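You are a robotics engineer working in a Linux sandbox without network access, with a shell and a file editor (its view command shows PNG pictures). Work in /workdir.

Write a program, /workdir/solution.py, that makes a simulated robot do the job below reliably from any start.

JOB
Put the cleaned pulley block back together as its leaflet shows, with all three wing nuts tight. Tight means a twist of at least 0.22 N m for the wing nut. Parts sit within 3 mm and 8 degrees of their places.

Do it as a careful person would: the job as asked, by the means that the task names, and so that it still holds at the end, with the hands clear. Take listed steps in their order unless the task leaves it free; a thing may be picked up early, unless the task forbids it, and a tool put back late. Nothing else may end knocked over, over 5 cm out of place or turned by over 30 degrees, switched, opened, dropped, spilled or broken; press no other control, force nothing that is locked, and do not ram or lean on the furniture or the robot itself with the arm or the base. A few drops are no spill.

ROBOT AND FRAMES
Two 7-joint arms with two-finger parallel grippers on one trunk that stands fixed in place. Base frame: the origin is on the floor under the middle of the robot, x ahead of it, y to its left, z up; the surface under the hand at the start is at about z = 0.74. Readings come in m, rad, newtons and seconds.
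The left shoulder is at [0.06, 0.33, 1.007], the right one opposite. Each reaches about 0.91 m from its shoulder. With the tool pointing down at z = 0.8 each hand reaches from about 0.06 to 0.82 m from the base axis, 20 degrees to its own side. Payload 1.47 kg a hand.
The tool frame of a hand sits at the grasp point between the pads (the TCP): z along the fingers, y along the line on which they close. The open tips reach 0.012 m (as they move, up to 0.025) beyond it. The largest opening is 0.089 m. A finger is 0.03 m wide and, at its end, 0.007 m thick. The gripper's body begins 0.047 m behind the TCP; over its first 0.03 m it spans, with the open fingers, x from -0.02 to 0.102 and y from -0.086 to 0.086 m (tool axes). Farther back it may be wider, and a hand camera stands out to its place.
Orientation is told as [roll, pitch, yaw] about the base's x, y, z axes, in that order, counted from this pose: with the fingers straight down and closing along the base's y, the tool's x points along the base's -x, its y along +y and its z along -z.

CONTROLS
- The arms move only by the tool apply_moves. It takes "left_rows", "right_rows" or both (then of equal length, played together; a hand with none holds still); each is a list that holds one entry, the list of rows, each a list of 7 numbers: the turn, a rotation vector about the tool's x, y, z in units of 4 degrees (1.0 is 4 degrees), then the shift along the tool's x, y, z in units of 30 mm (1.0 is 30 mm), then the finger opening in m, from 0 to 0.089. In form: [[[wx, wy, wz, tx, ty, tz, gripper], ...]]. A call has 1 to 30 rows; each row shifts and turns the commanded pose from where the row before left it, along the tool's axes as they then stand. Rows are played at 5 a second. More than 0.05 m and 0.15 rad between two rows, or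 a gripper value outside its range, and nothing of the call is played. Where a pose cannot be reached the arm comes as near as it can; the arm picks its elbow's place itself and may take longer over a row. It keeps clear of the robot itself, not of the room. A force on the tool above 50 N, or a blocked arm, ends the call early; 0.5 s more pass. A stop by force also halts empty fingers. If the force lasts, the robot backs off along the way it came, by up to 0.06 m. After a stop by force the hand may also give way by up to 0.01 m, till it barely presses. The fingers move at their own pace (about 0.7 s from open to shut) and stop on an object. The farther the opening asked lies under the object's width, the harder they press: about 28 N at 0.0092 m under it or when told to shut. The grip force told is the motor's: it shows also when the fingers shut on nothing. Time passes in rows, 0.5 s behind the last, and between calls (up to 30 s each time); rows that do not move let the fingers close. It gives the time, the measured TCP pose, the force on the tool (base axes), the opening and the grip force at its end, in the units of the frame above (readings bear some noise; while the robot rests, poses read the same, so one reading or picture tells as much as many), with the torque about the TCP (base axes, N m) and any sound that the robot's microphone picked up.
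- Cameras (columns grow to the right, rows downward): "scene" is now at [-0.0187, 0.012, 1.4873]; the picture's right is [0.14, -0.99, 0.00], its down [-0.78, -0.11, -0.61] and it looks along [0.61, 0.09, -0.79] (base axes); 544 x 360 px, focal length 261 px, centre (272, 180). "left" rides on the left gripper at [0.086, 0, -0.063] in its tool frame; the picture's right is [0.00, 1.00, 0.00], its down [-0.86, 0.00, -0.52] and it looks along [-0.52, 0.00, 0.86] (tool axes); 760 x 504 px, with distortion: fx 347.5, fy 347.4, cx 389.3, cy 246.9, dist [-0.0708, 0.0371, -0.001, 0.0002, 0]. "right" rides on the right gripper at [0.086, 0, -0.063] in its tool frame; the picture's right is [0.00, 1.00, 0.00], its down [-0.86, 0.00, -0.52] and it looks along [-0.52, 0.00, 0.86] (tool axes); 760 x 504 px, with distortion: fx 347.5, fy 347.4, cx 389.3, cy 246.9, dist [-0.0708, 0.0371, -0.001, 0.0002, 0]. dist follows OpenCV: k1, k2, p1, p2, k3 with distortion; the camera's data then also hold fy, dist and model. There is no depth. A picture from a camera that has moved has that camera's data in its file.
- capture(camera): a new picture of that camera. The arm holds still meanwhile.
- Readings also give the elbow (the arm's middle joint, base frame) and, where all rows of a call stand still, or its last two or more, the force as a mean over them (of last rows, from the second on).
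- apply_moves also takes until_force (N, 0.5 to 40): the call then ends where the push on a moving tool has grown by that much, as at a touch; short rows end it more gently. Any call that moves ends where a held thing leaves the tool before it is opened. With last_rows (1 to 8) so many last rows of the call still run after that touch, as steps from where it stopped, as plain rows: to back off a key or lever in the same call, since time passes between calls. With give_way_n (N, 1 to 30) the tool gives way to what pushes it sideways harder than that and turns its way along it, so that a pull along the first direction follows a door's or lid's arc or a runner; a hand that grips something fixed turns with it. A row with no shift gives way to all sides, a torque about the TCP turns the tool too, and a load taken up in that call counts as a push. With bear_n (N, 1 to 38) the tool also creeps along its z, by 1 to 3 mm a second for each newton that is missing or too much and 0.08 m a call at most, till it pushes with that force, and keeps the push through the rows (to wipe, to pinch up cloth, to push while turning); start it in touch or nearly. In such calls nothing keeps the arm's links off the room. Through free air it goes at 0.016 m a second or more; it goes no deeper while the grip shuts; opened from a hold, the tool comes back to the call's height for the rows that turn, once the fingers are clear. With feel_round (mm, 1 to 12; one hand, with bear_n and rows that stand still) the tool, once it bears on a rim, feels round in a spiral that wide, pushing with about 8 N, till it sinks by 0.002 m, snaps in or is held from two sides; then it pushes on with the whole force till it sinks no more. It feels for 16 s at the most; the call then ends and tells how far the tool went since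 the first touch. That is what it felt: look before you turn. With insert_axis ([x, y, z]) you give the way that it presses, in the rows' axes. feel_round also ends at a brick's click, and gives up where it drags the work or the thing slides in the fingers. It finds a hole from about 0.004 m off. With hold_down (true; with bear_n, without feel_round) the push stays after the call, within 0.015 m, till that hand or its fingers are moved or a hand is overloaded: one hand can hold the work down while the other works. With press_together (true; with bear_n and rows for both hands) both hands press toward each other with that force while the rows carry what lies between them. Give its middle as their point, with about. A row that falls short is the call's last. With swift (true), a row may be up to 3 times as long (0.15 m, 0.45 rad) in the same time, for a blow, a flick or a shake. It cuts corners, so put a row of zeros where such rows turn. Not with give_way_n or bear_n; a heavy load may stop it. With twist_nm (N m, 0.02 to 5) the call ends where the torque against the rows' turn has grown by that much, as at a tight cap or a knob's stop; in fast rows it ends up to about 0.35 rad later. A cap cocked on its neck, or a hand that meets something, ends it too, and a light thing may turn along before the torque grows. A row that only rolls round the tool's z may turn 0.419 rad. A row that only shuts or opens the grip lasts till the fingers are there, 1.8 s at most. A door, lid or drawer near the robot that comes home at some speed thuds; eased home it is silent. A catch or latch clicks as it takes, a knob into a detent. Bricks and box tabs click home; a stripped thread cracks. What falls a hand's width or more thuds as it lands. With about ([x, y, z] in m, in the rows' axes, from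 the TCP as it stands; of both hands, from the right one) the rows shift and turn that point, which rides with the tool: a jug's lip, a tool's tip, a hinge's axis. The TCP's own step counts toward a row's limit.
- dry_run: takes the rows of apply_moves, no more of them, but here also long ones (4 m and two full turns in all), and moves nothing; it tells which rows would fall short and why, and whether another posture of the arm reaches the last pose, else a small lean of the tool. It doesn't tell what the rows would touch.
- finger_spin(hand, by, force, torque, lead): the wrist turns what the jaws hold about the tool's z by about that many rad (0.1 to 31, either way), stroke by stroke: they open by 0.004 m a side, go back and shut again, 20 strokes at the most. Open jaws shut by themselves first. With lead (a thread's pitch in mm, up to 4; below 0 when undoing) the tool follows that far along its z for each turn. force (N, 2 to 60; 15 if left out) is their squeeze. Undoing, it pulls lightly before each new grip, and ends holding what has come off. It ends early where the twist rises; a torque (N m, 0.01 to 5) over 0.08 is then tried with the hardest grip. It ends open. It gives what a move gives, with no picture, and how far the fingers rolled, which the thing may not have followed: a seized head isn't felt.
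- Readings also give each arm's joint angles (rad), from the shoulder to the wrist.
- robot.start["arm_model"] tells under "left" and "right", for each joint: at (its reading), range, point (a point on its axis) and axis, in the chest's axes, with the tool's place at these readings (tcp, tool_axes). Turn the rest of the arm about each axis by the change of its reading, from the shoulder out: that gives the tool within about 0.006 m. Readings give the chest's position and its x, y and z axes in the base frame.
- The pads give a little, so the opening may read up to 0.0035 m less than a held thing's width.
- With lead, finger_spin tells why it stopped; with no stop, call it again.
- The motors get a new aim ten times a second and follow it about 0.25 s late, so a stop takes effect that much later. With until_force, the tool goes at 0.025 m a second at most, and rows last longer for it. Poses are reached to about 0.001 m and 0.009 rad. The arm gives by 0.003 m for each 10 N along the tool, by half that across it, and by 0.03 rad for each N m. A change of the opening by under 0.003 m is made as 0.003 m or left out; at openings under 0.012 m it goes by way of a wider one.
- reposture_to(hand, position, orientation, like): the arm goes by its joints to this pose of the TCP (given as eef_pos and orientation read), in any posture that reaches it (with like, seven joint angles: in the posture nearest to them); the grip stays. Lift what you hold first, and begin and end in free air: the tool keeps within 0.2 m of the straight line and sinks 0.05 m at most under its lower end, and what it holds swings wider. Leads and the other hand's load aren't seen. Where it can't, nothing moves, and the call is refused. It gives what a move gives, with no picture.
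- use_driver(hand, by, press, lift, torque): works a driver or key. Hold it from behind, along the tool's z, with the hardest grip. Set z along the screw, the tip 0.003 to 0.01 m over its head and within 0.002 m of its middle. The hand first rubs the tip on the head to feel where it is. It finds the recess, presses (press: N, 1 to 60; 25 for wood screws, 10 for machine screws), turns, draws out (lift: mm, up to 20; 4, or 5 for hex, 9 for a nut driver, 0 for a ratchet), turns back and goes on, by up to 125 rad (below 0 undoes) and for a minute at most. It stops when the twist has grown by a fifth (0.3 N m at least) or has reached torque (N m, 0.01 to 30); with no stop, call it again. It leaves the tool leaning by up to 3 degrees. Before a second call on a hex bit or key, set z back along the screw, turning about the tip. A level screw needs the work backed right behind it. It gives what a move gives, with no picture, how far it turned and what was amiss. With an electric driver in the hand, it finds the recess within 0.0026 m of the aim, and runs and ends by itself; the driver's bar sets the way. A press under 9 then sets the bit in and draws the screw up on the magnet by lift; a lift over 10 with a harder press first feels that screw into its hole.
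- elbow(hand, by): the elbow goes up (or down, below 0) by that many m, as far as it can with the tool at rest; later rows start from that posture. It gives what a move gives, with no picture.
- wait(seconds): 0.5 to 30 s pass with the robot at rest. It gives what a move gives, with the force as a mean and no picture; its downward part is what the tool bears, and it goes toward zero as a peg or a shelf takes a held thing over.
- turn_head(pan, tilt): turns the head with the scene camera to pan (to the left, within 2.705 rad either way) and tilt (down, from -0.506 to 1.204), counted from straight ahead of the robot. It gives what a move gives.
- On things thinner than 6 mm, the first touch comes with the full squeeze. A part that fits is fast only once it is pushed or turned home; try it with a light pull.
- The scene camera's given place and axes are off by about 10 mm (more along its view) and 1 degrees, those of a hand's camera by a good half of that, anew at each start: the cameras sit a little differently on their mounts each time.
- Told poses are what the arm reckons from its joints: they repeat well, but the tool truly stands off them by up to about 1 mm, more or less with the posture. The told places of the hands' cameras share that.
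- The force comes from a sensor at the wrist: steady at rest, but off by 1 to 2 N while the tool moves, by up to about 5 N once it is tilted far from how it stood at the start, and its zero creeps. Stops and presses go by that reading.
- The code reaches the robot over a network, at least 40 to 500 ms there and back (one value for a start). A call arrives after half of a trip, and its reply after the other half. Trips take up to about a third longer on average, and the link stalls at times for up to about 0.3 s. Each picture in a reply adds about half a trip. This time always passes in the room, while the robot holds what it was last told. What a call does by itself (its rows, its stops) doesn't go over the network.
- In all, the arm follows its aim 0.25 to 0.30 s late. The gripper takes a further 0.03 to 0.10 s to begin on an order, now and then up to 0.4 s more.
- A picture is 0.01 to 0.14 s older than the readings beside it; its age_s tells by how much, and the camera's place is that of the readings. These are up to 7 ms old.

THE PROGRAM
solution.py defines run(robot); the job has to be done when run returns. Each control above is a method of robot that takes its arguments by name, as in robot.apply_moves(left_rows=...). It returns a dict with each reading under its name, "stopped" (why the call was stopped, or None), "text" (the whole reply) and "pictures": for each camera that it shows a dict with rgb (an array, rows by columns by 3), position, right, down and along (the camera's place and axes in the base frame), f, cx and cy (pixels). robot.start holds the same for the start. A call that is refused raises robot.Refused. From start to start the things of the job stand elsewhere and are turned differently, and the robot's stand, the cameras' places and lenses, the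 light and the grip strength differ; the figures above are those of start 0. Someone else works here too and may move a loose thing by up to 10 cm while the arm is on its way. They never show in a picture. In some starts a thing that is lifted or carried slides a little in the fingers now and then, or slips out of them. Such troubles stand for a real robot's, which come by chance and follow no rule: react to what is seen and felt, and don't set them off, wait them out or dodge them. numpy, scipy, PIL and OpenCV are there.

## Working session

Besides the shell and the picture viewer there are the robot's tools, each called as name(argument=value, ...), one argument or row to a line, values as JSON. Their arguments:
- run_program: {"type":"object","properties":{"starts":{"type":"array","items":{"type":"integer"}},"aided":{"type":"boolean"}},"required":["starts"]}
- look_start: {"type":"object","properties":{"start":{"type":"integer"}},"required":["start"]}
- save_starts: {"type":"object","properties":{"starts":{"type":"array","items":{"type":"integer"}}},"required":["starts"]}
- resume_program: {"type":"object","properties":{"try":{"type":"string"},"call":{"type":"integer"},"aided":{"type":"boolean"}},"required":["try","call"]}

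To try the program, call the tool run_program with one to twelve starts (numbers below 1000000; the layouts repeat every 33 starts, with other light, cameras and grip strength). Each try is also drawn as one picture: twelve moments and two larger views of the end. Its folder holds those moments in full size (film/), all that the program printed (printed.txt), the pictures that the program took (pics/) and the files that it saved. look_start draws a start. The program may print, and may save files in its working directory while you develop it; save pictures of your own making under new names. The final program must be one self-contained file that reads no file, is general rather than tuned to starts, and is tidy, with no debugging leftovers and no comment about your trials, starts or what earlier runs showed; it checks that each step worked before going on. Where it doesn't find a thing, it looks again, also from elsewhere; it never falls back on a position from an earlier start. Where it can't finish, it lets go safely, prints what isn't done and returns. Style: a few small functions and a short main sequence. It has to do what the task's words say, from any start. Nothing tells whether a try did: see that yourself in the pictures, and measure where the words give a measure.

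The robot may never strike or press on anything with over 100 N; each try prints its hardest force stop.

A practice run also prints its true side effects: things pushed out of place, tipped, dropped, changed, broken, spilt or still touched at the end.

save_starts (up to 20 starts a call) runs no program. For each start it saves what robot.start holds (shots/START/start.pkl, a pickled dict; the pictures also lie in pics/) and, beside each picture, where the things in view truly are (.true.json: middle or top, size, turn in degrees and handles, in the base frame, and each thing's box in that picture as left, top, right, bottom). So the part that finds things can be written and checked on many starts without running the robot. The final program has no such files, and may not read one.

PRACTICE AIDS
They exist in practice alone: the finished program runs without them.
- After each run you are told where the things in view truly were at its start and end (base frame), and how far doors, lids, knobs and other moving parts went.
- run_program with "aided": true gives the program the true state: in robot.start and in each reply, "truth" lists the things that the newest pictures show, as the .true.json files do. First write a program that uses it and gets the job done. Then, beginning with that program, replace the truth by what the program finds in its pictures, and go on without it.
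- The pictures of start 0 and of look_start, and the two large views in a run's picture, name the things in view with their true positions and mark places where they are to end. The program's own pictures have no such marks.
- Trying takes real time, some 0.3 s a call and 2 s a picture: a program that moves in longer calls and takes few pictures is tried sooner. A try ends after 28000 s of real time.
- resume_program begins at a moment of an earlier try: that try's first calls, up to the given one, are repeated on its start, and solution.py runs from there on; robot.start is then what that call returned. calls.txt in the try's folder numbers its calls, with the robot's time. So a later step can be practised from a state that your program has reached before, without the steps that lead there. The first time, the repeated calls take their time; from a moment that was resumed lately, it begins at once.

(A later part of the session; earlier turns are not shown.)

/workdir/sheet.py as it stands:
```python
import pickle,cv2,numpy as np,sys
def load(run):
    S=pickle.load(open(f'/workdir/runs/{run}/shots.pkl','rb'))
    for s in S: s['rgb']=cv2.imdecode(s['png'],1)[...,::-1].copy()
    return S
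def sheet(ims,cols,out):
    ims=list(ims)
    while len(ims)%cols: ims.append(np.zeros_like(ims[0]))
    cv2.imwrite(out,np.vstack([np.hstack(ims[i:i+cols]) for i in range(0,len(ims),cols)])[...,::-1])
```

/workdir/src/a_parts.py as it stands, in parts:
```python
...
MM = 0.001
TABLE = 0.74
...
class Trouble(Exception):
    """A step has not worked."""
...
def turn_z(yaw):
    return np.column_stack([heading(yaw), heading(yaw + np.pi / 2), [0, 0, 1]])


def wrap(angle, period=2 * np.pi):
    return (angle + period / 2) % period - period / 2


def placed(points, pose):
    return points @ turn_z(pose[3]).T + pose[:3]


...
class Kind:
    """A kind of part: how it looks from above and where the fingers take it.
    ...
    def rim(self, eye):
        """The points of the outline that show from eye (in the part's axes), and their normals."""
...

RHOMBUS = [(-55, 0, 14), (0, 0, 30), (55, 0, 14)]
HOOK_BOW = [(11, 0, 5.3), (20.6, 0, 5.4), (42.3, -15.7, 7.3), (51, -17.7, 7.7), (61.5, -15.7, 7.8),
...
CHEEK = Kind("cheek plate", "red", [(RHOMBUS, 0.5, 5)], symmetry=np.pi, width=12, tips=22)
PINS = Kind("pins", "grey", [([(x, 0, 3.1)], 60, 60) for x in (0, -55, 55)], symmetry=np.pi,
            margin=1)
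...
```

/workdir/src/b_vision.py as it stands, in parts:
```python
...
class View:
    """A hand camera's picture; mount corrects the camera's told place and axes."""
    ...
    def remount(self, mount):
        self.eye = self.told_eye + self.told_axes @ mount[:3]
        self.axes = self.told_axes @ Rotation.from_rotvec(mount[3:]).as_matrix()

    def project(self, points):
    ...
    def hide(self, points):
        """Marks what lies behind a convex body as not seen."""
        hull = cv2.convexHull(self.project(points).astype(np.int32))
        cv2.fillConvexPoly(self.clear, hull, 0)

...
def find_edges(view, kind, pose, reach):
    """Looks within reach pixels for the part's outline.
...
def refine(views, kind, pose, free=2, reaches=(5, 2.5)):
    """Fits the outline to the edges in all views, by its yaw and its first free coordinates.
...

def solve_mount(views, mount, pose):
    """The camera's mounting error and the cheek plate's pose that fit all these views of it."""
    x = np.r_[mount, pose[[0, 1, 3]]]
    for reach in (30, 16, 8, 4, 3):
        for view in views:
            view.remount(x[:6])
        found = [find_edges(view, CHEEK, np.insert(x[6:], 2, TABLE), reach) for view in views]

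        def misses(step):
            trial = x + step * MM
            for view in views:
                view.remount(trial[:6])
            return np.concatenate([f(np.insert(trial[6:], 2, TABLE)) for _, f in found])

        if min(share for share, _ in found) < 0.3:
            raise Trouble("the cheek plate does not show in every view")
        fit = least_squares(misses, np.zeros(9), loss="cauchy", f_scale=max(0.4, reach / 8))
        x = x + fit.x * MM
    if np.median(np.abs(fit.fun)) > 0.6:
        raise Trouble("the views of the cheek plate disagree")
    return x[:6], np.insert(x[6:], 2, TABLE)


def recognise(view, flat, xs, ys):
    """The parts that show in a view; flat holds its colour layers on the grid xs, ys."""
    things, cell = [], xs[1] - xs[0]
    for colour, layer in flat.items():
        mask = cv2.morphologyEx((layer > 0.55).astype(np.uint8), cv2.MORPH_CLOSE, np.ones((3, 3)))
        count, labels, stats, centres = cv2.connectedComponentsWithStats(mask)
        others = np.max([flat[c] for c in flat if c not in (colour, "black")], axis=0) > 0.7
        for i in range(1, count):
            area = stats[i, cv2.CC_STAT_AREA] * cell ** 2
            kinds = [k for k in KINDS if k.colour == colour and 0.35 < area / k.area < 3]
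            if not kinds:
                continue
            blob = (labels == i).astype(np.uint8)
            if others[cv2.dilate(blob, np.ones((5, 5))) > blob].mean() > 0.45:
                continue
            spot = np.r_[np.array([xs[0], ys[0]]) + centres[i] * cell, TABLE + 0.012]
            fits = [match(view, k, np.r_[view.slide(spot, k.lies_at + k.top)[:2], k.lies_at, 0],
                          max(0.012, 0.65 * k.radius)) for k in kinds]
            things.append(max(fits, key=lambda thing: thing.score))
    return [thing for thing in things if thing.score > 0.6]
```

View /workdir/v/a.png

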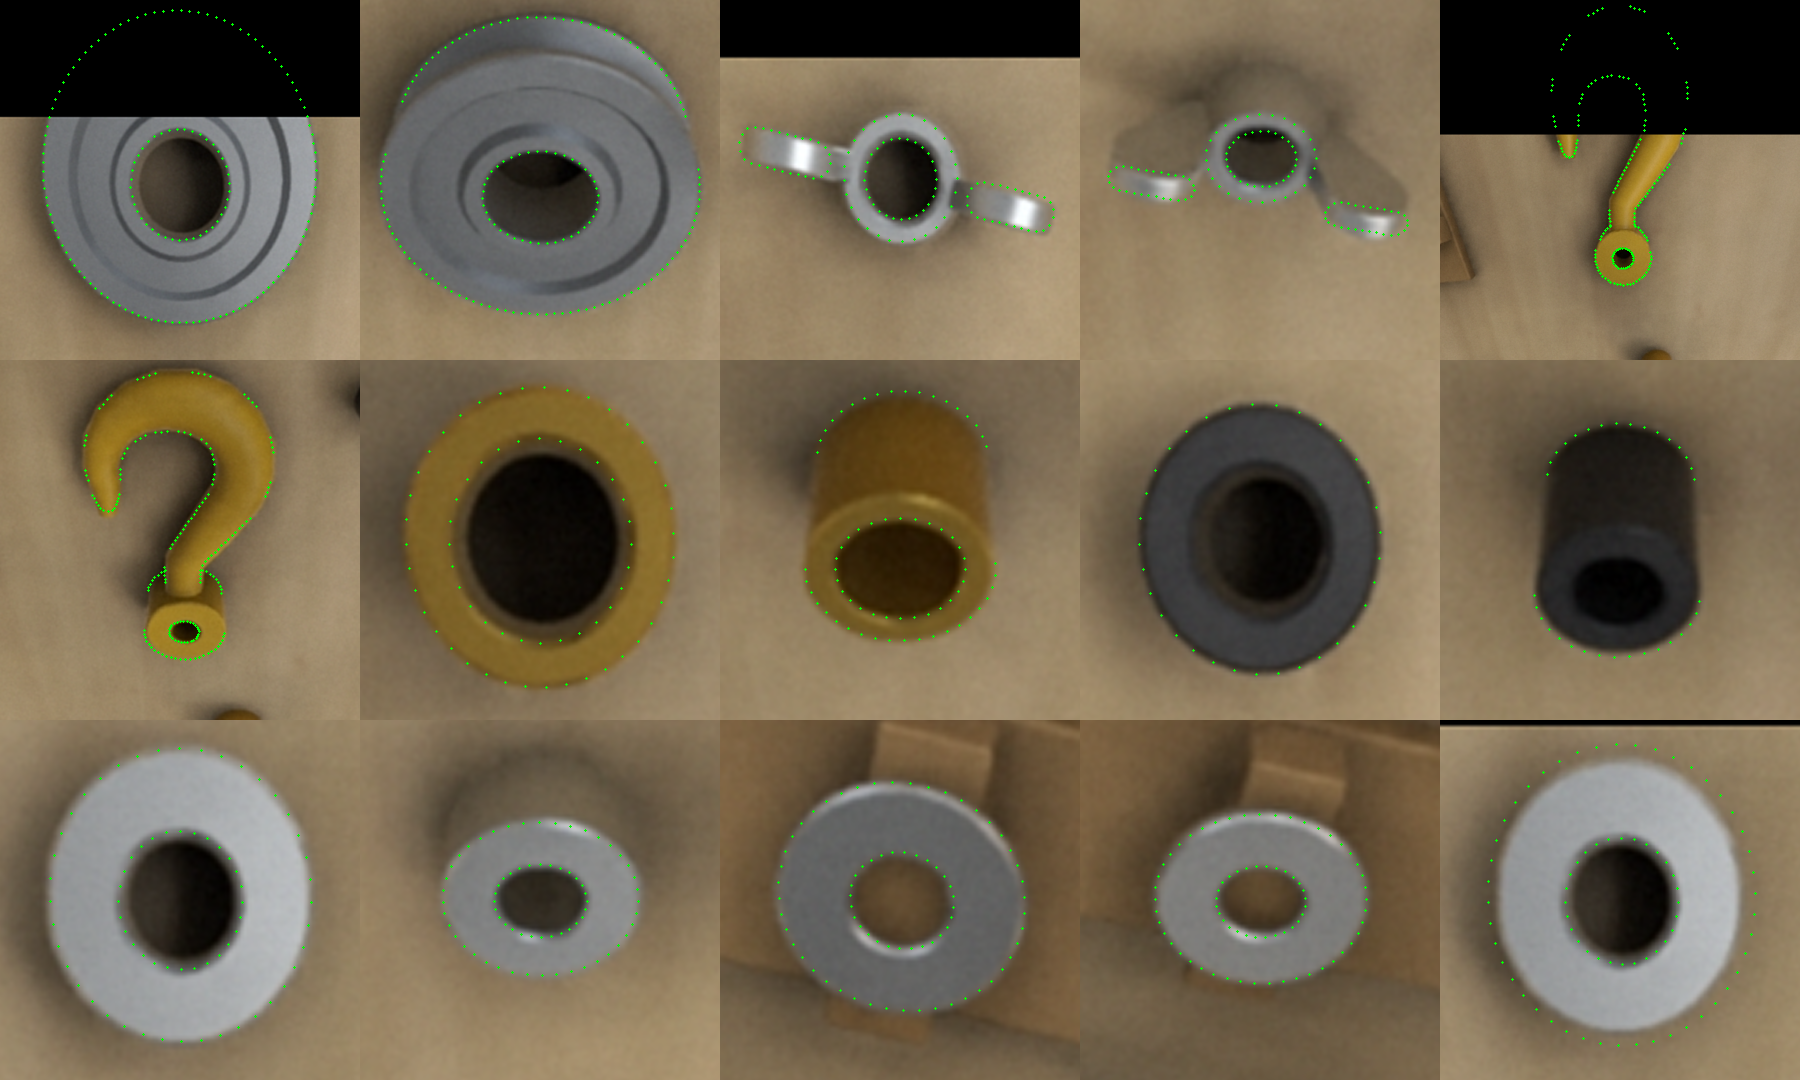

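```bash
cd /workdir && cat cam.py && python3 cal0.py | tail -4 && cat > t4.py <<'EOF'
from sheet import *
import time
exec(open('src/a_parts.py').read()+open('src/b_vision.py').read())
np.set_printoptions(precision=2,suppress=True,linewidth=200)
S=load('006_start0')
V=[View(s,np.zeros(6)) for s in S[:25]]
for idx in (range(11),range(10),range(6),[0,1,2,3,4,5,6,8],[0,3,6,8],[6,7,8,9,10]):
    m,p=solve_mount([V[i] for i in idx],np.zeros(6),np.array([0.574,-0.028,TABLE,np.radians(8)]));print(m*1e3,p*1e3)
m,p=solve_mount(V[:11],np.zeros(6),np.array([0.574,-0.028,TABLE,np.radians(8)]))
ims=[]
for i in (0,2,7,9,10,8):
    v=V[i];v.remount(m)
    pts,_=CHEEK.rim(turn_z(-p[3])@(v.eye-p[:3]));uv=v.project(placed(pts,p));c=np.round(uv.mean(0)).astype(int);h=170;sc=300/h
    im=cv2.warpAffine(S[i]['rgb'],np.array([[sc,0,-(c[0]-h)*sc],[0,sc,-(c[1]-h)*sc]]),(600,600),flags=cv2.INTER_CUBIC)
    for q in (uv-c+h)*sc: cv2.circle(im,tuple(np.round(q).astype(int)),1,(0,255,0),-1)
    ims.append(im);sh,f=find_edges(v,CHEEK,p,3);print(i,sh,np.round(f(p),1))
sheet(ims,3,'v/a.png')
EOF
python3 t4.py
```

```text
import numpy as np,cv2
from scipy.spatial.transform import Rotation as Rot
class View:
    def __init__(s,pic,mount=np.zeros(6)):
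        s.pic=pic;s.img=pic['rgb'].astype(np.float32)
        U,_,V=np.linalg.svd(np.column_stack([pic['right'],pic['down'],pic['along']]));s.R0=U@V;s.C0=np.array(pic['position'])
        s.f=np.array([pic['f'],pic.get('fy',pic['f'])]);s.c=np.array([pic['cx'],pic['cy']]);s.k=np.array(pic.get('dist',np.zeros(5)),float)
        s.set(mount)
    def set(s,m):
        s.R=s.R0@Rot.from_rotvec(m[3:6]).as_matrix();s.C=s.C0+s.R0@m[:3]
        s.ff=s.f*(1+m[6]) if len(m)>6 else s.f
        s.cc=s.c+m[7:9] if len(m)>7 else s.c
    def proj(s,X):
        q=(X-s.C)@s.R;x=q[...,0]/q[...,2];y=q[...,1]/q[...,2];r=x*x+y*y;k1,k2,p1,p2,k3=s.k
        d=1+r*(k1+r*(k2+r*k3))
        return np.stack([x*d+2*p1*x*y+p2*(r+2*x*x),y*d+p1*(r+2*y*y)+2*p2*x*y],-1)*s.ff+s.cc
    def ortho(s,c,half,res,z,yaw=0,img=None):
        n=np.arange(-half[0],half[0]+res/2,res);m=np.arange(-half[1],half[1]+res/2,res);a,b=np.meshgrid(n,-m)
        co,si=np.cos(yaw),np.sin(yaw)
        uv=s.proj(np.stack([c[0]+co*a-si*b,c[1]+si*a+co*b,np.full_like(a,z)],-1)).astype(np.float32)
        return cv2.remap(s.img if img is None else img,uv[...,0],uv[...,1],cv2.INTER_CUBIC)
[ 2.18  2.39 -7.05  1.63  6.91  0.87] [0. 0. 0.] [574.61 -26.77 145.76  54.88  13.76  29.68  29.68] 0.19859173425775134 1089
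[ 2.2   2.43 -7.06  1.77  6.85  0.76] [0. 0. 0.] [574.61 -26.78 145.75  54.86  13.78  29.68  29.68] 0.237878168336275 1089
[ 2.2   2.42 -7.06  1.78  6.86  0.74] [0. 0. 0.] [574.61 -26.78 145.74  54.87  13.77  29.68  29.68] 0.24694077440709147 1089
[(116, np.float64(0.25)), (111, np.float64(0.01)), (111, np.float64(0.24)), (115, np.float64(0.26)), (111, np.float64(0.25)), (111, np.float64(0.02)), (71, np.float64(0.24)), (107, np.float64(0.25)), (70, np.float64(0.24)), (103, np.float64(0.25)), (63, np.float64(0.27))]
[ 2.41  4.11 -7.67  8.99  6.06 -0.16] [574.62 -26.77 740.   145.9 ]
[ 2.37  4.36 -7.66 10.13  6.29 -0.09] [574.63 -26.78 740.   146.1 ]
[  0.6    2.78  -8.43   2.14  27.04 -39.67] [574.59 -26.77 740.   191.08]
[ 2.67  4.49 -7.8  10.31  5.66 -2.75] [574.61 -26.79 740.   148.23]
[ 0.16  4.12 -7.69  8.29 16.12  5.73] [574.58 -26.82 740.   146.79]
[ 2.22  3.94 -7.44  8.31  6.39 -0.  ] [574.63 -26.76 740.   146.47]
0 0.9716981132075472 [ 0.4  0.4  0.5  0.8  0.3  0.1  0.1  0.  -0.1  0.7  0.6  0.6  0.6  0.6  0.6  0.6  0.6  0.6  0.6  0.7  0.8  0.   0.   0.   0.6  0.7  0.4  0.5  0.1  0.2  0.3  0.4  0.4  0.4  0.2  0.3  0.1  0.   0.4
  0.5  0.4  0.1 -0.1  0.4  0.1  0.4  0.4 -0.1  0.2  0.   0.  -0.1 -0.1 -0.3 -0.4 -0.2 -0.6 -0.1 -0.5 -0.1 -0.5 -0.1 -0.5 -0.1  0.4 -0.1  0.3 -0.2  0.1  0.5  0.  -0.5 -0.1  0.2 -0.4  0.4 -0.1 -0.3
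  0.1  0.1 -0.1 -0.1  0.1  0.   0.1  0.1  0.   0.   0.   0.1  0.2  0.1  0.   0.1  0.2  0.   0.   0.   0.1  0.2  0.1  0.   0.1]
2 0.9636363636363636 [ 0.3 -0.1  0.4  0.1  0.   0.1  0.2  0.3  0.   0.1  0.   0.1  0.3  0.1  0.3  0.1  0.1  0.4  0.4  0.3  0.2  0.1  0.3  0.4  0.4  0.3  0.   0.5  0.7  0.5  0.   0.4 -0.2  0.1  0.5 -0.1  0.2  0.5  0.
  0.4 -0.3  0.1  0.4  0.   0.1  0.5  0.   0.2 -0.2  0.4 -0.1  0.2 -0.3 -0.2 -0.1 -0.1  0.   0.   0.1 -0.2 -0.1  0.   0.   0.   0.1 -0.1  0.1  0.1  0.   0.3  0.2  0.4  0.1  0.1  0.2  0.3  0.3  0.4
  0.6  0.6  0.9  0.4  0.9  0.4  0.7  0.4  0.7  0.3  0.8  1.1  0.6  0.1  0.5  0.9  0.5  0.9  0.4  0.8  0.3  0.6  1.   0.6  0.1 -0.1  0.1 -0.1]
7 0.9090909090909091 [-0.5 -0.1  0.   0.   0.6  1.2  1.5  1.9  1.9  2.   1.4  1.9  1.5  1.   1.5  2.   1.6  2.9  1.6  1.2  1.8  1.5  2.   1.6  1.3  1.8  1.8  2.1  1.1  1.5  1.4  1.4  1.2  1.3  1.2  1.   1.3  1.5  0.9
  1.3  1.5  1.6  1.2  1.5  1.   1.4  1.6  1.1  1.4  1.   1.1  1.1  0.8  0.5  0.1  0.4  0.6  0.1 -0.4  0.   0.2 -0.3 -0.2  0.   0.3  0.  -0.3  0.   0.3  0.4 -0.1 -0.1  0.1  0.2  0.4 -0.2 -0.1  1.
 -0.2  0.4  0.1 -0.1 -0.4  0.2  0.  -0.4 -0.6  0.  -0.3  0.3  0.  -0.4  0.2 -0.1  0.5  0.1 -0.2 -0.4 -0.4 -0.1]
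9 0.8818181818181818 [ 0.2 -0.2 -0.2 -0.5 -0.9 -0.6 -0.4 -0.1 -0.8 -0.5 -0.2 -0.9 -0.8 -0.5 -0.3 -0.9 -0.7 -0.5 -0.3 -0.1 -0.9 -0.6  1.5 -0.6 -0.7 -0.1 -0.4 -0.5 -0.8 -0.1 -0.4 -0.6  0.  -0.2 -0.5 -0.7 -0.1 -0.5 -0.8
 -0.1 -0.4 -0.7 -0.2 -0.4 -0.1 -0.4  0.   0.2  0.1  0.8  1.2  1.5  1.1  1.5  1.   1.6  1.1  1.3  1.1  1.7  1.4  1.7  1.5  1.9  1.6  1.4  1.8  1.4  2.   1.6  2.1  2.1  1.7  2.6  2.1  2.5  2.8  2.1
  2.5  2.9  2.1  2.6  2.4  2.6  2.1  2.5  2.   2.4  2.7  2.8  2.6  2.6  2.4  1.4  0.5  0.4 -0.1]
10 0.9090909090909091 [ 0.1  0.4  0.1  0.   0.   0.2  0.3  0.3  0.3  0.2  0.2  0.3  0.2  0.2  0.1  0.1  0.1  0.   0.  -0.1 -0.1 -0.2 -0.4  0.4  0.4  0.5  0.5  0.5  0.5  0.4  0.4  0.4  0.4  0.4  0.2  0.1  0.1  0.   0.
 -0.1 -0.2  0.   0.1  0.3 -0.5  0.2 -0.4 -0.1  0.5  0.4  0.8  0.5  0.6  0.6  0.7  0.9  0.   1.   0.4  0.5  0.6  0.9  0.   0.2  0.5  0.6  0.7  0.1  0.4  0.6  0.7  0.6  1.   0.9  0.5  0.6  1.3  1.
  0.6  0.4  1.   0.8  0.5  1.1  0.9  0.7  0.6  1.3  1.   0.8  0.6  1.   1.1  1.   0.9  1.3  2.5  2.2  0.1  0.5]
8 0.9154929577464789 [-0.6  0.1  0.3  0.   0.1  0.2  0.2  0.4  0.4  0.4  0.4  0.4  0.5  0.5  0.5  0.5  0.5  0.5  0.5  0.5  0.5  0.5  0.4  0.3  0.6  0.3  0.2  0.6  0.4  0.5  0.5  0.5  0.6  0.5  0.6  0.6 -0.3 -0.3  0.1
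 -0.3 -0.2  0.   0.  -0.3  0.2  0.5 -0.4  0.5  0.3 -0.1 -0.3 -0.2 -0.6 -0.9 -1.  -0.9 -0.9 -1.  -0.6 -0.4 -0.1 -0.1 -0.1 -0.4  0.1]
```

View /workdir/v/a.png

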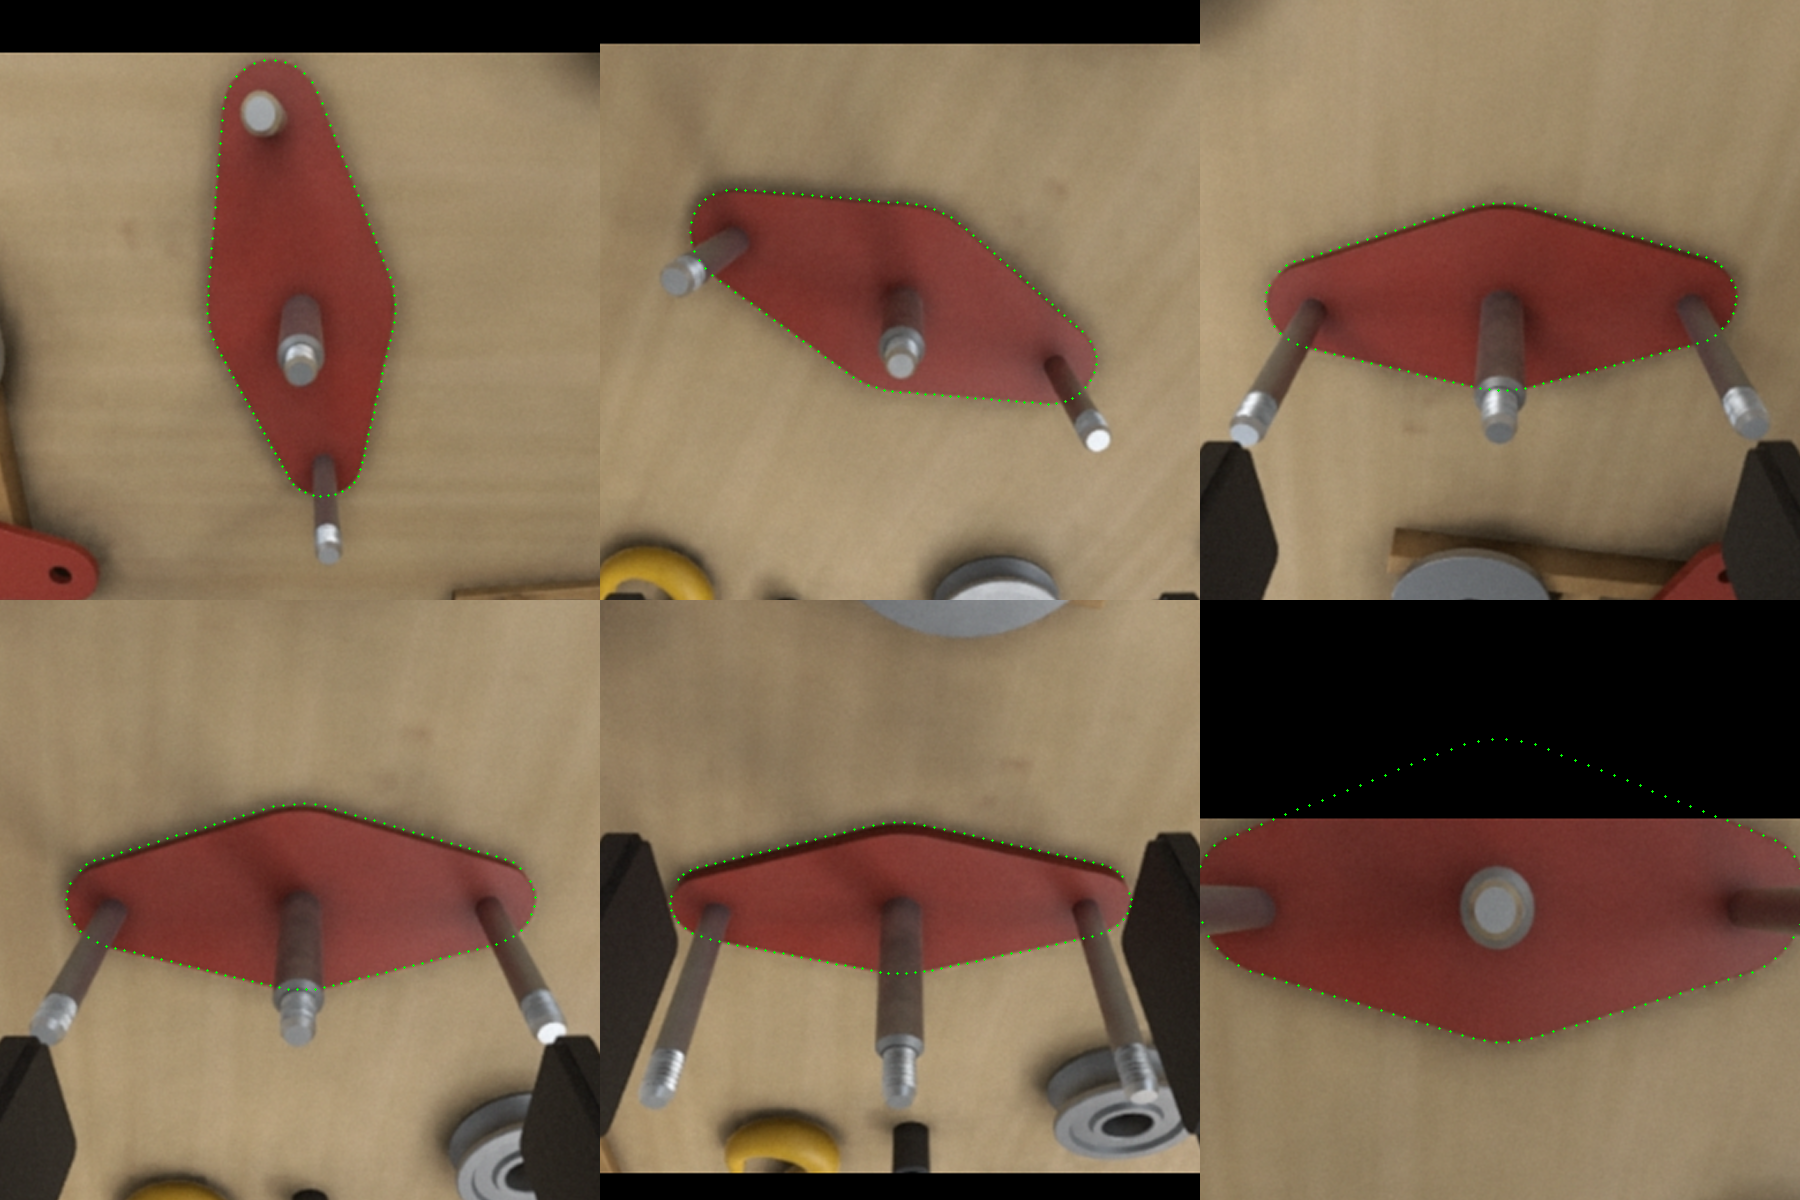

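```bash
cd /workdir && cat > t4.py <<'EOF'
from sheet import *
import time
exec(open('src/a_parts.py').read()+open('src/b_vision.py').read())
np.set_printoptions(precision=2,suppress=True,linewidth=200)
S=load('006_start0')
V=[View(s,np.zeros(6)) for s in S[:25]]
for low,d in ((0.5,0.25),(4.5,0),(4.5,0.25),(5,0.25)):
  CHEEK=Kind("cheek plate","red",[([(-55,0,14-d),(0,0,30-d),(55,0,14-d)],low,low if low>4 else 5)],symmetry=np.pi)
  print('low',low,d)
  for idx in (range(10),[6,7,8,9,10],range(11)):
    m,p=solve_mount([V[i] for i in idx],np.zeros(6),np.array([0.574,-0.028,TABLE,np.radians(8)]));print(m*1e3,p*1e3)
  R=[]
  for v in V[:11]:
    v.remount(m);a=refine([v],CHEEK,p);c=refine([v],PINS,p);e=find_edges(v,CHEEK,a.pose,2.5)[1](a.pose);R.append(np.r_[(a.pose-p)[[0,1,3]]*1e3,a.score,e.mean(),e.std(),(c.pose-p)[[0,1,3]]*1e3])
  print(np.array(R).T)
EOF
python3 t4.py
```

```text
low 0.5 0.25
[ 2.2   2.97 -6.99  4.61  7.08 -0.21] [574.63 -26.78 740.   146.77]
[ 2.18  2.86 -7.24  3.4   6.52  0.33] [574.64 -26.81 740.   146.14]
[ 2.03  2.91 -7.21  3.84  7.53  1.05] [574.64 -26.79 740.   145.58]
[[-0.09  0.08 -0.21  0.14  0.02  0.11  0.01  0.04 -0.12 -0.25  0.01]
 [-0.11  0.02  0.06  0.09 -0.02  0.08  0.05 -0.14 -0.1   0.48 -0.25]
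 [-0.26 -0.23  0.98 -0.12 -0.25 -0.65 -0.02 -2.29  0.98  3.52 -0.69]
 [ 0.97  0.95  0.96  0.98  0.96  0.95  0.91  0.88  0.92  0.88  0.89]
 [-0.07 -0.01 -0.01 -0.31 -0.09  0.05  0.08  0.24 -0.05  0.2   0.06]
 [ 0.23  0.3   0.24  0.2   0.22  0.22  0.27  0.39  0.14  0.38  0.35]
 [-0.09  0.04 -0.13 -0.05  0.08  0.1  -0.01  0.08  0.   -0.13 -0.27]
 [-0.2   0.13  0.09  0.27 -0.02  0.08  0.25  0.02 -0.25  0.21  0.76]
 [ 0.92  1.07 -0.34  4.05  0.43 -0.17  0.95  2.04  1.12 -4.5  -0.8 ]]
low 4.5 0
[ 1.82  4.06 -7.13  9.37  8.75  0.55] [574.62 -26.78 740.   147.79]
[ 1.98  4.06 -7.1   9.52  7.44  0.79] [574.59 -26.8  740.   146.76]
[ 1.93  4.01 -7.14  9.05  8.09  0.84] [574.61 -26.78 740.   147.09]
[[ 0.04  0.01 -0.11  0.03  0.1   0.06 -0.03  0.03 -0.09 -0.01 -0.01]
 [-0.13 -0.01 -0.    0.1  -0.03  0.13 -0.08  0.36 -0.02 -0.12  0.08]
 [-0.61  0.55 -0.49 -0.46  0.21 -2.28 -1.36 -5.61  0.14  6.38 -2.55]
 [ 0.97  0.96  0.96  0.98  0.95  0.96  0.91  0.83  0.9   0.75  0.7 ]
 [ 0.17  0.12 -0.03 -0.07  0.01  0.02  0.09 -0.39 -0.05 -0.46  0.18]
 [ 0.23  0.21  0.22  0.19  0.27  0.25  0.18  0.51  0.2   0.58  0.47]
 [ 0.16  0.18 -0.23 -0.34 -0.06  0.19  0.    0.15  0.03 -0.14 -0.16]
 [-0.26  0.38  0.38  0.29 -0.32 -0.25 -0.18 -0.49  0.22  0.69  0.83]
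 [ 0.1  -1.32 -1.01  3.45 -1.87 -0.9   0.25  0.34 -1.22 -5.76 -4.02]]
low 4.5 0.25
[ 2.22  2.59 -6.44  3.5   6.83  0.16] [574.64 -26.77 740.   146.95]
[ 2.77  2.8  -6.82  4.05  4.18 -2.02] [574.62 -26.81 740.   147.27]
[ 2.51  2.57 -6.63  3.    5.65 -0.89] [574.64 -26.79 740.   147.47]
[[ 0.06  0.1  -0.13 -0.04 -0.05  0.04  0.03 -0.08 -0.1   0.04  0.03]
 [-0.13  0.01 -0.01  0.1  -0.03  0.15 -0.07  0.96  0.04 -0.7  -0.32]
 [-1.67  1.82  0.03 -1.52  1.66 -2.26 -0.94 -4.45 -0.15  9.44 -2.59]
 [ 0.97  0.96  0.96  0.98  0.95  0.95  0.9   0.55  0.92  0.57  0.79]
 [-0.04 -0.09 -0.25 -0.28 -0.2  -0.2   0.15 -0.58  0.01 -0.62 -0.2 ]
 [ 0.24  0.24  0.26  0.2   0.3   0.3   0.32  0.78  0.16  0.85  0.43]
 [-0.05 -0.02 -0.17  0.13  0.25  0.23  0.35  0.34 -0.17 -0.27 -0.32]
 [-0.03  0.15 -0.03  0.11 -0.03  0.18  0.23  0.35 -0.2  -0.09 -0.31]
 [-0.02  1.09 -0.17  2.82  0.49 -1.38 -0.22  2.26  0.08 -1.88  1.62]]
low 5 0.25
[ 2.23  2.84 -6.86  3.5   6.84  0.  ] [574.65 -26.77 740.   147.09]
[ 2.74  3.07 -7.25  4.11  4.28 -1.97] [574.61 -26.82 740.   147.35]
[ 2.51  2.82 -7.06  2.95  5.66 -0.91] [574.64 -26.79 740.   147.44]
[[ 0.06  0.1  -0.12 -0.03 -0.04  0.04  0.03 -0.06 -0.1   0.04  0.03]
 [-0.13  0.01 -0.01  0.09 -0.03  0.15 -0.07  0.97  0.04 -0.7  -0.32]
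 [-1.58  1.87  0.17 -1.22  1.67 -2.2  -0.9  -4.67 -0.07  9.49 -2.41]
 [ 0.97  0.96  0.96  0.98  0.95  0.95  0.9   0.55  0.92  0.57  0.79]
 [-0.04 -0.1  -0.25 -0.29 -0.2  -0.19  0.16 -0.58  0.02 -0.62 -0.2 ]
 [ 0.24  0.24  0.27  0.2   0.29  0.3   0.32  0.8   0.16  0.85  0.43]
 [ 0.01  0.   -0.27 -0.13  0.13  0.23  0.2   0.31 -0.18 -0.32 -0.62]
 [-0.05  0.28  0.1   0.12 -0.15  0.08  0.18  0.03 -0.17  0.22  0.72]
 [-0.19  0.47 -0.72  2.91  0.36 -0.39 -0.25  3.04 -0.03 -3.43  2.24]]
```

```bash
cd /workdir && python3 - <<'EOF'
s=open('src/a_parts.py').read()
s=s.replace("RHOMBUS = [(-55, 0, 14), (0, 0, 30), (55, 0, 14)]","RHOMBUS = [(-55, 0, 13.75), (0, 0, 29.75), (55, 0, 13.75)]")
open('src/a_parts.py','w').write(s)

s=open('src/b_vision.py').read()
a=s.index('def solve_mount');b=s.index('def recognise')
s=s[:a]+'''def solve_mount(views, poses):
    """The camera's mounting error and the cheek plate's pose that fit all these views of it.

    poses holds where each view, as mounted so far, shows the plate.
    """
    found = [find_edges(view, CHEEK, pose, 2.5)[1] for view, pose in zip(views, poses)]

    def misses(x):
        for view in views:
            view.remount(x[:6] * MM)
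        pose = poses[0] + np.insert(x[6:9], 2, 0) * MM
        return np.concatenate([f(pose) for f in found]) + x[9]

    fit = least_squares(misses, least_squares(misses, np.zeros(10)).x, loss="cauchy", f_scale=0.4)
    if np.median(np.abs(fit.fun)) > 0.6:
        raise Trouble("the views of the cheek plate disagree")
    return fit.x[:6] * MM, poses[0] + np.insert(fit.x[6:9], 2, 0) * MM


'''+s[b:]
open('src/b_vision.py','w').write(s)
EOF
cat > src/c_arm.py <<'EOF'


# ---------------------------------------------------------------- the arms

DOWNWARD = np.diag([-1.0, 1.0, -1.0])
CAMERA = np.array([0.086, 0.0, -0.063])
WIDE_OPEN = 0.088
TRAVEL_HEIGHT = 0.89


def tool_axes(pose):
    return Rotation.from_euler("yz", [pose[4], pose[3]]).as_matrix() @ DOWNWARD


def on_tool(points, pose):
    return points @ tool_axes(pose).T + pose[:3]


def tip_depth(opening):
    """How far the fingertips reach beyond the TCP; they swing on an arc."""
    return np.sqrt(0.0595 ** 2 - (opening / 2 - 0.0078) ** 2) - 0.034


def raised(pose, by):
    return pose + by * np.eye(len(pose))[2]


class Arm:
    """An arm with its gripper and camera.

    Its pose is (x, y, z, yaw, lean) of the TCP; a lean turns the tool about the line on which the
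    jaws close and lifts the camera. Yaw is not wrapped, as the wrist can't turn all the way round.
    """

    def __init__(self, robot, side):
        self.robot, self.side = robot, side
        self.sign = 1 if side == "left" else -1
        self.shoulder = np.array(robot.start["chest position"]) + [0.06, 0.33 * self.sign, 0]
        self.mount, self.bias = np.zeros(6), np.zeros(3)
        self.read(robot.start)
        self.bias = robot.start["pictures"][side]["position"] - self.axes @ CAMERA - self.place
        self.read(robot.start)
        self.opening = min(self.width, WIDE_OPEN)
        self.adopt_reading()

    def read(self, reply):
        self.axes = Rotation.from_euler("xyz", reply[f"{self.side}_orientation"]).as_matrix()
        self.axes = self.axes @ DOWNWARD
        self.place = reply[f"{self.side}_eef_pos"] + self.bias
        self.width = reply[f"{self.side}_grip_width"]
        self.squeeze = reply[f"{self.side}_grip_force"]
        self.force = np.array(reply[f"{self.side}_force"])
        self.moment = np.array(reply[f"{self.side}_moment"])
        self.stopped = reply.get("stopped")

    def measured(self):
        _, lean, yaw = Rotation.from_matrix(self.axes @ DOWNWARD).as_euler("xyz")
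        return self.within_turn(np.r_[self.place, yaw, lean])

    def adopt_reading(self):
        self.pose, self.aim_axes = self.measured(), self.axes

    def facing(self, pose):
        """The yaw at which the wrist is in the middle of its range."""
        return np.arctan2(*(pose[:2] - self.shoulder[:2])[::-1]) + self.sign * np.pi

    def within_turn(self, pose):
        return np.r_[pose[:3], self.facing(pose) + wrap(pose[3] - self.facing(pose)), pose[4]]

    def reaches(self, pose):
        along = tool_axes(pose)[:, 2]
        flange = pose[:3] - 0.2467 * along - self.shoulder
        depth = flange @ along
        stretch = np.hypot(np.sqrt(flange @ flange - depth ** 2) - 0.076, depth)
        return 0.24 < stretch < 0.643 and abs(pose[3] - self.facing(pose)) < np.radians(164)

    def rows(self, poses):
        rows, place, axes = [], self.pose[:3], self.aim_axes
        for pose in poses:
            turn = Rotation.from_matrix(axes.T @ tool_axes(pose)).as_rotvec() / np.radians(4)
            rows.append(np.r_[turn, axes.T @ (pose[:3] - place) / 0.03, self.opening].tolist())
            place, axes = pose[:3], tool_axes(pose)
        return rows

    def play(self, poses, **options):
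        """Goes through poses, one a row, and keeps track of the pose that the arm aims at."""
        for part in np.split(poses, range(30, len(poses), 30)):
            way = np.vstack([self.pose, part])
            self.read(self.robot.apply_moves(**{f"{self.side}_rows": [self.rows(part)]}, **options))
            self.pose = way[-1]
            if self.stopped:
                way = np.linspace(way[:-1], way[1:], 100).reshape(-1, 5)
                off = (way - self.measured()) * [1, 1, 1, 0.05, 0.05]
                self.pose = way[np.argmin(np.linalg.norm(off, axis=1))]
            self.aim_axes = tool_axes(self.pose)
            askew = Rotation.from_matrix(self.axes @ self.aim_axes.T).magnitude()
            if askew > 0.03 or np.linalg.norm(self.place - self.pose[:3]) > 0.004:
                self.adopt_reading()
            if self.stopped:
                return

    def move(self, *goals, rest=0):
        """Moves through free air from goal to goal, easing in and out."""
        poses = [self.pose]
        for goal in goals:
            change = goal - poses[-1]
            size = max(np.linalg.norm(change[:3]) / 0.045, np.abs(change[3:]).sum() / 0.135)
            steps = np.linspace(0, 1, int(np.ceil(size)) + 3)[1:]
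            shares = np.clip(np.diff(np.r_[0, steps]) * np.minimum(
                np.arange(len(steps)) + 1, np.arange(len(steps))[::-1] + 1).clip(0, 2), 0, None)
            poses += list(poses[-1] + np.outer(np.cumsum(shares) / shares.sum(), change))
        self.play(np.array(poses[1:] + poses[-1:] * rest))
        if self.stopped or np.linalg.norm(self.place - goals[-1][:3]) > 0.004:
            raise Trouble(f"the {self.side} arm has not got where it was sent")

    def feel(self, goal, force, speed=0.015):
        """Moves slowly toward goal; tells whether the tool has touched something on the way."""
        count = int(np.linalg.norm(goal[:3] - self.pose[:3]) / (0.2 * speed)) + 1
        self.play(np.linspace(self.pose, goal, count + 1)[1:], until_force=force)
        return bool(self.stopped)

    def grip(self, opening):
        self.opening = float(np.clip(opening, 0, WIDE_OPEN))
        self.play(np.array([self.pose] * 2))

    def view(self, picture=None, slack=2 * MM):
        """A picture of the hand's camera, with the fingers masked."""
        picture = picture or self.robot.capture(camera=self.side)["pictures"][self.side]
        view = View(picture, self.mount)
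        inner, tip = self.width / 2 - slack, tip_depth(self.width) + slack
        for side in (1, -1):
            finger = [(x, side * y, z) for x in (-0.014 - slack, 0.014 + slack) for y, z in (
                (inner, tip), (inner + 0.008 + 2 * slack, tip), (inner, -0.05),
                (inner + 0.06, -0.04))]
            view.hide(on_tool(np.array(finger), self.measured()))
        return view
EOF
python3 - <<'EOF'
s=open('/workdir/src/c_arm.py').read()
a=s.index("            steps = np.linspace(0, 1, int(np.ceil(size))");b=s.index("            poses += list(")
s=s[:a]+"            shares = np.r_[0.3, 0.7, np.ones(max(int(size), 1) - 1), 0.7, 0.3]\n"+s[b:]
open('/workdir/src/c_arm.py','w').write(s)
EOF
cat > t5.py <<'EOF'
from sheet import *
exec(open('src/a_parts.py').read()+open('src/b_vision.py').read()+open('src/c_arm.py').read())
S=load('006_start0');m=np.load('m0.npy')
class R: pass
ims=[]
for i in (24,25,26,27,28,29):
    s=S[i];r=R();r.start=dict(s['read'],pictures={'left':s});a=Arm(r,'left');a.mount=m;v=a.view(s);print(a.bias,a.pose)
    im=s['rgb'].copy();c,_=cv2.findContours((v.clear<1).astype(np.uint8),cv2.RETR_LIST,cv2.CHAIN_APPROX_NONE);im=np.clip(im*1.5,0,255).astype(np.uint8);cv2.drawContours(im,c,-1,(0,255,0),1);ims.append(im[200:])
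sheet(ims,2,'v/a.png')
EOF
python3 t5.py
```

```text
[2.34073242e-04 7.57721369e-04 7.09152884e-05] [0.69953407 0.11785772 0.80007092 0.347      0.005     ]
[ 0.00050504  0.00036184 -0.00011346] [ 3.30105039e-01  5.06618436e-02  8.50186535e-01  1.56200000e+00
 -1.00000000e-03]
[0.00059743 0.00035137 0.00024529] [ 0.33019743  0.05055137  0.85054529  1.571      -0.004     ]
[5.35284137e-04 1.61909560e-04 8.63149853e-05] [ 3.31435284e-01  4.95619096e-02  8.49186315e-01  1.57400000e+00
 -1.00000000e-03]
[0.00063908 0.00032639 0.00037291] [ 0.33013908  0.05032639  0.85067291  1.574      -0.002     ]
[0.00067249 0.00029875 0.0002005 ] [3.30372487e-01 5.02987513e-02 8.50500504e-01 1.57400000e+00
 2.22044605e-16]
```

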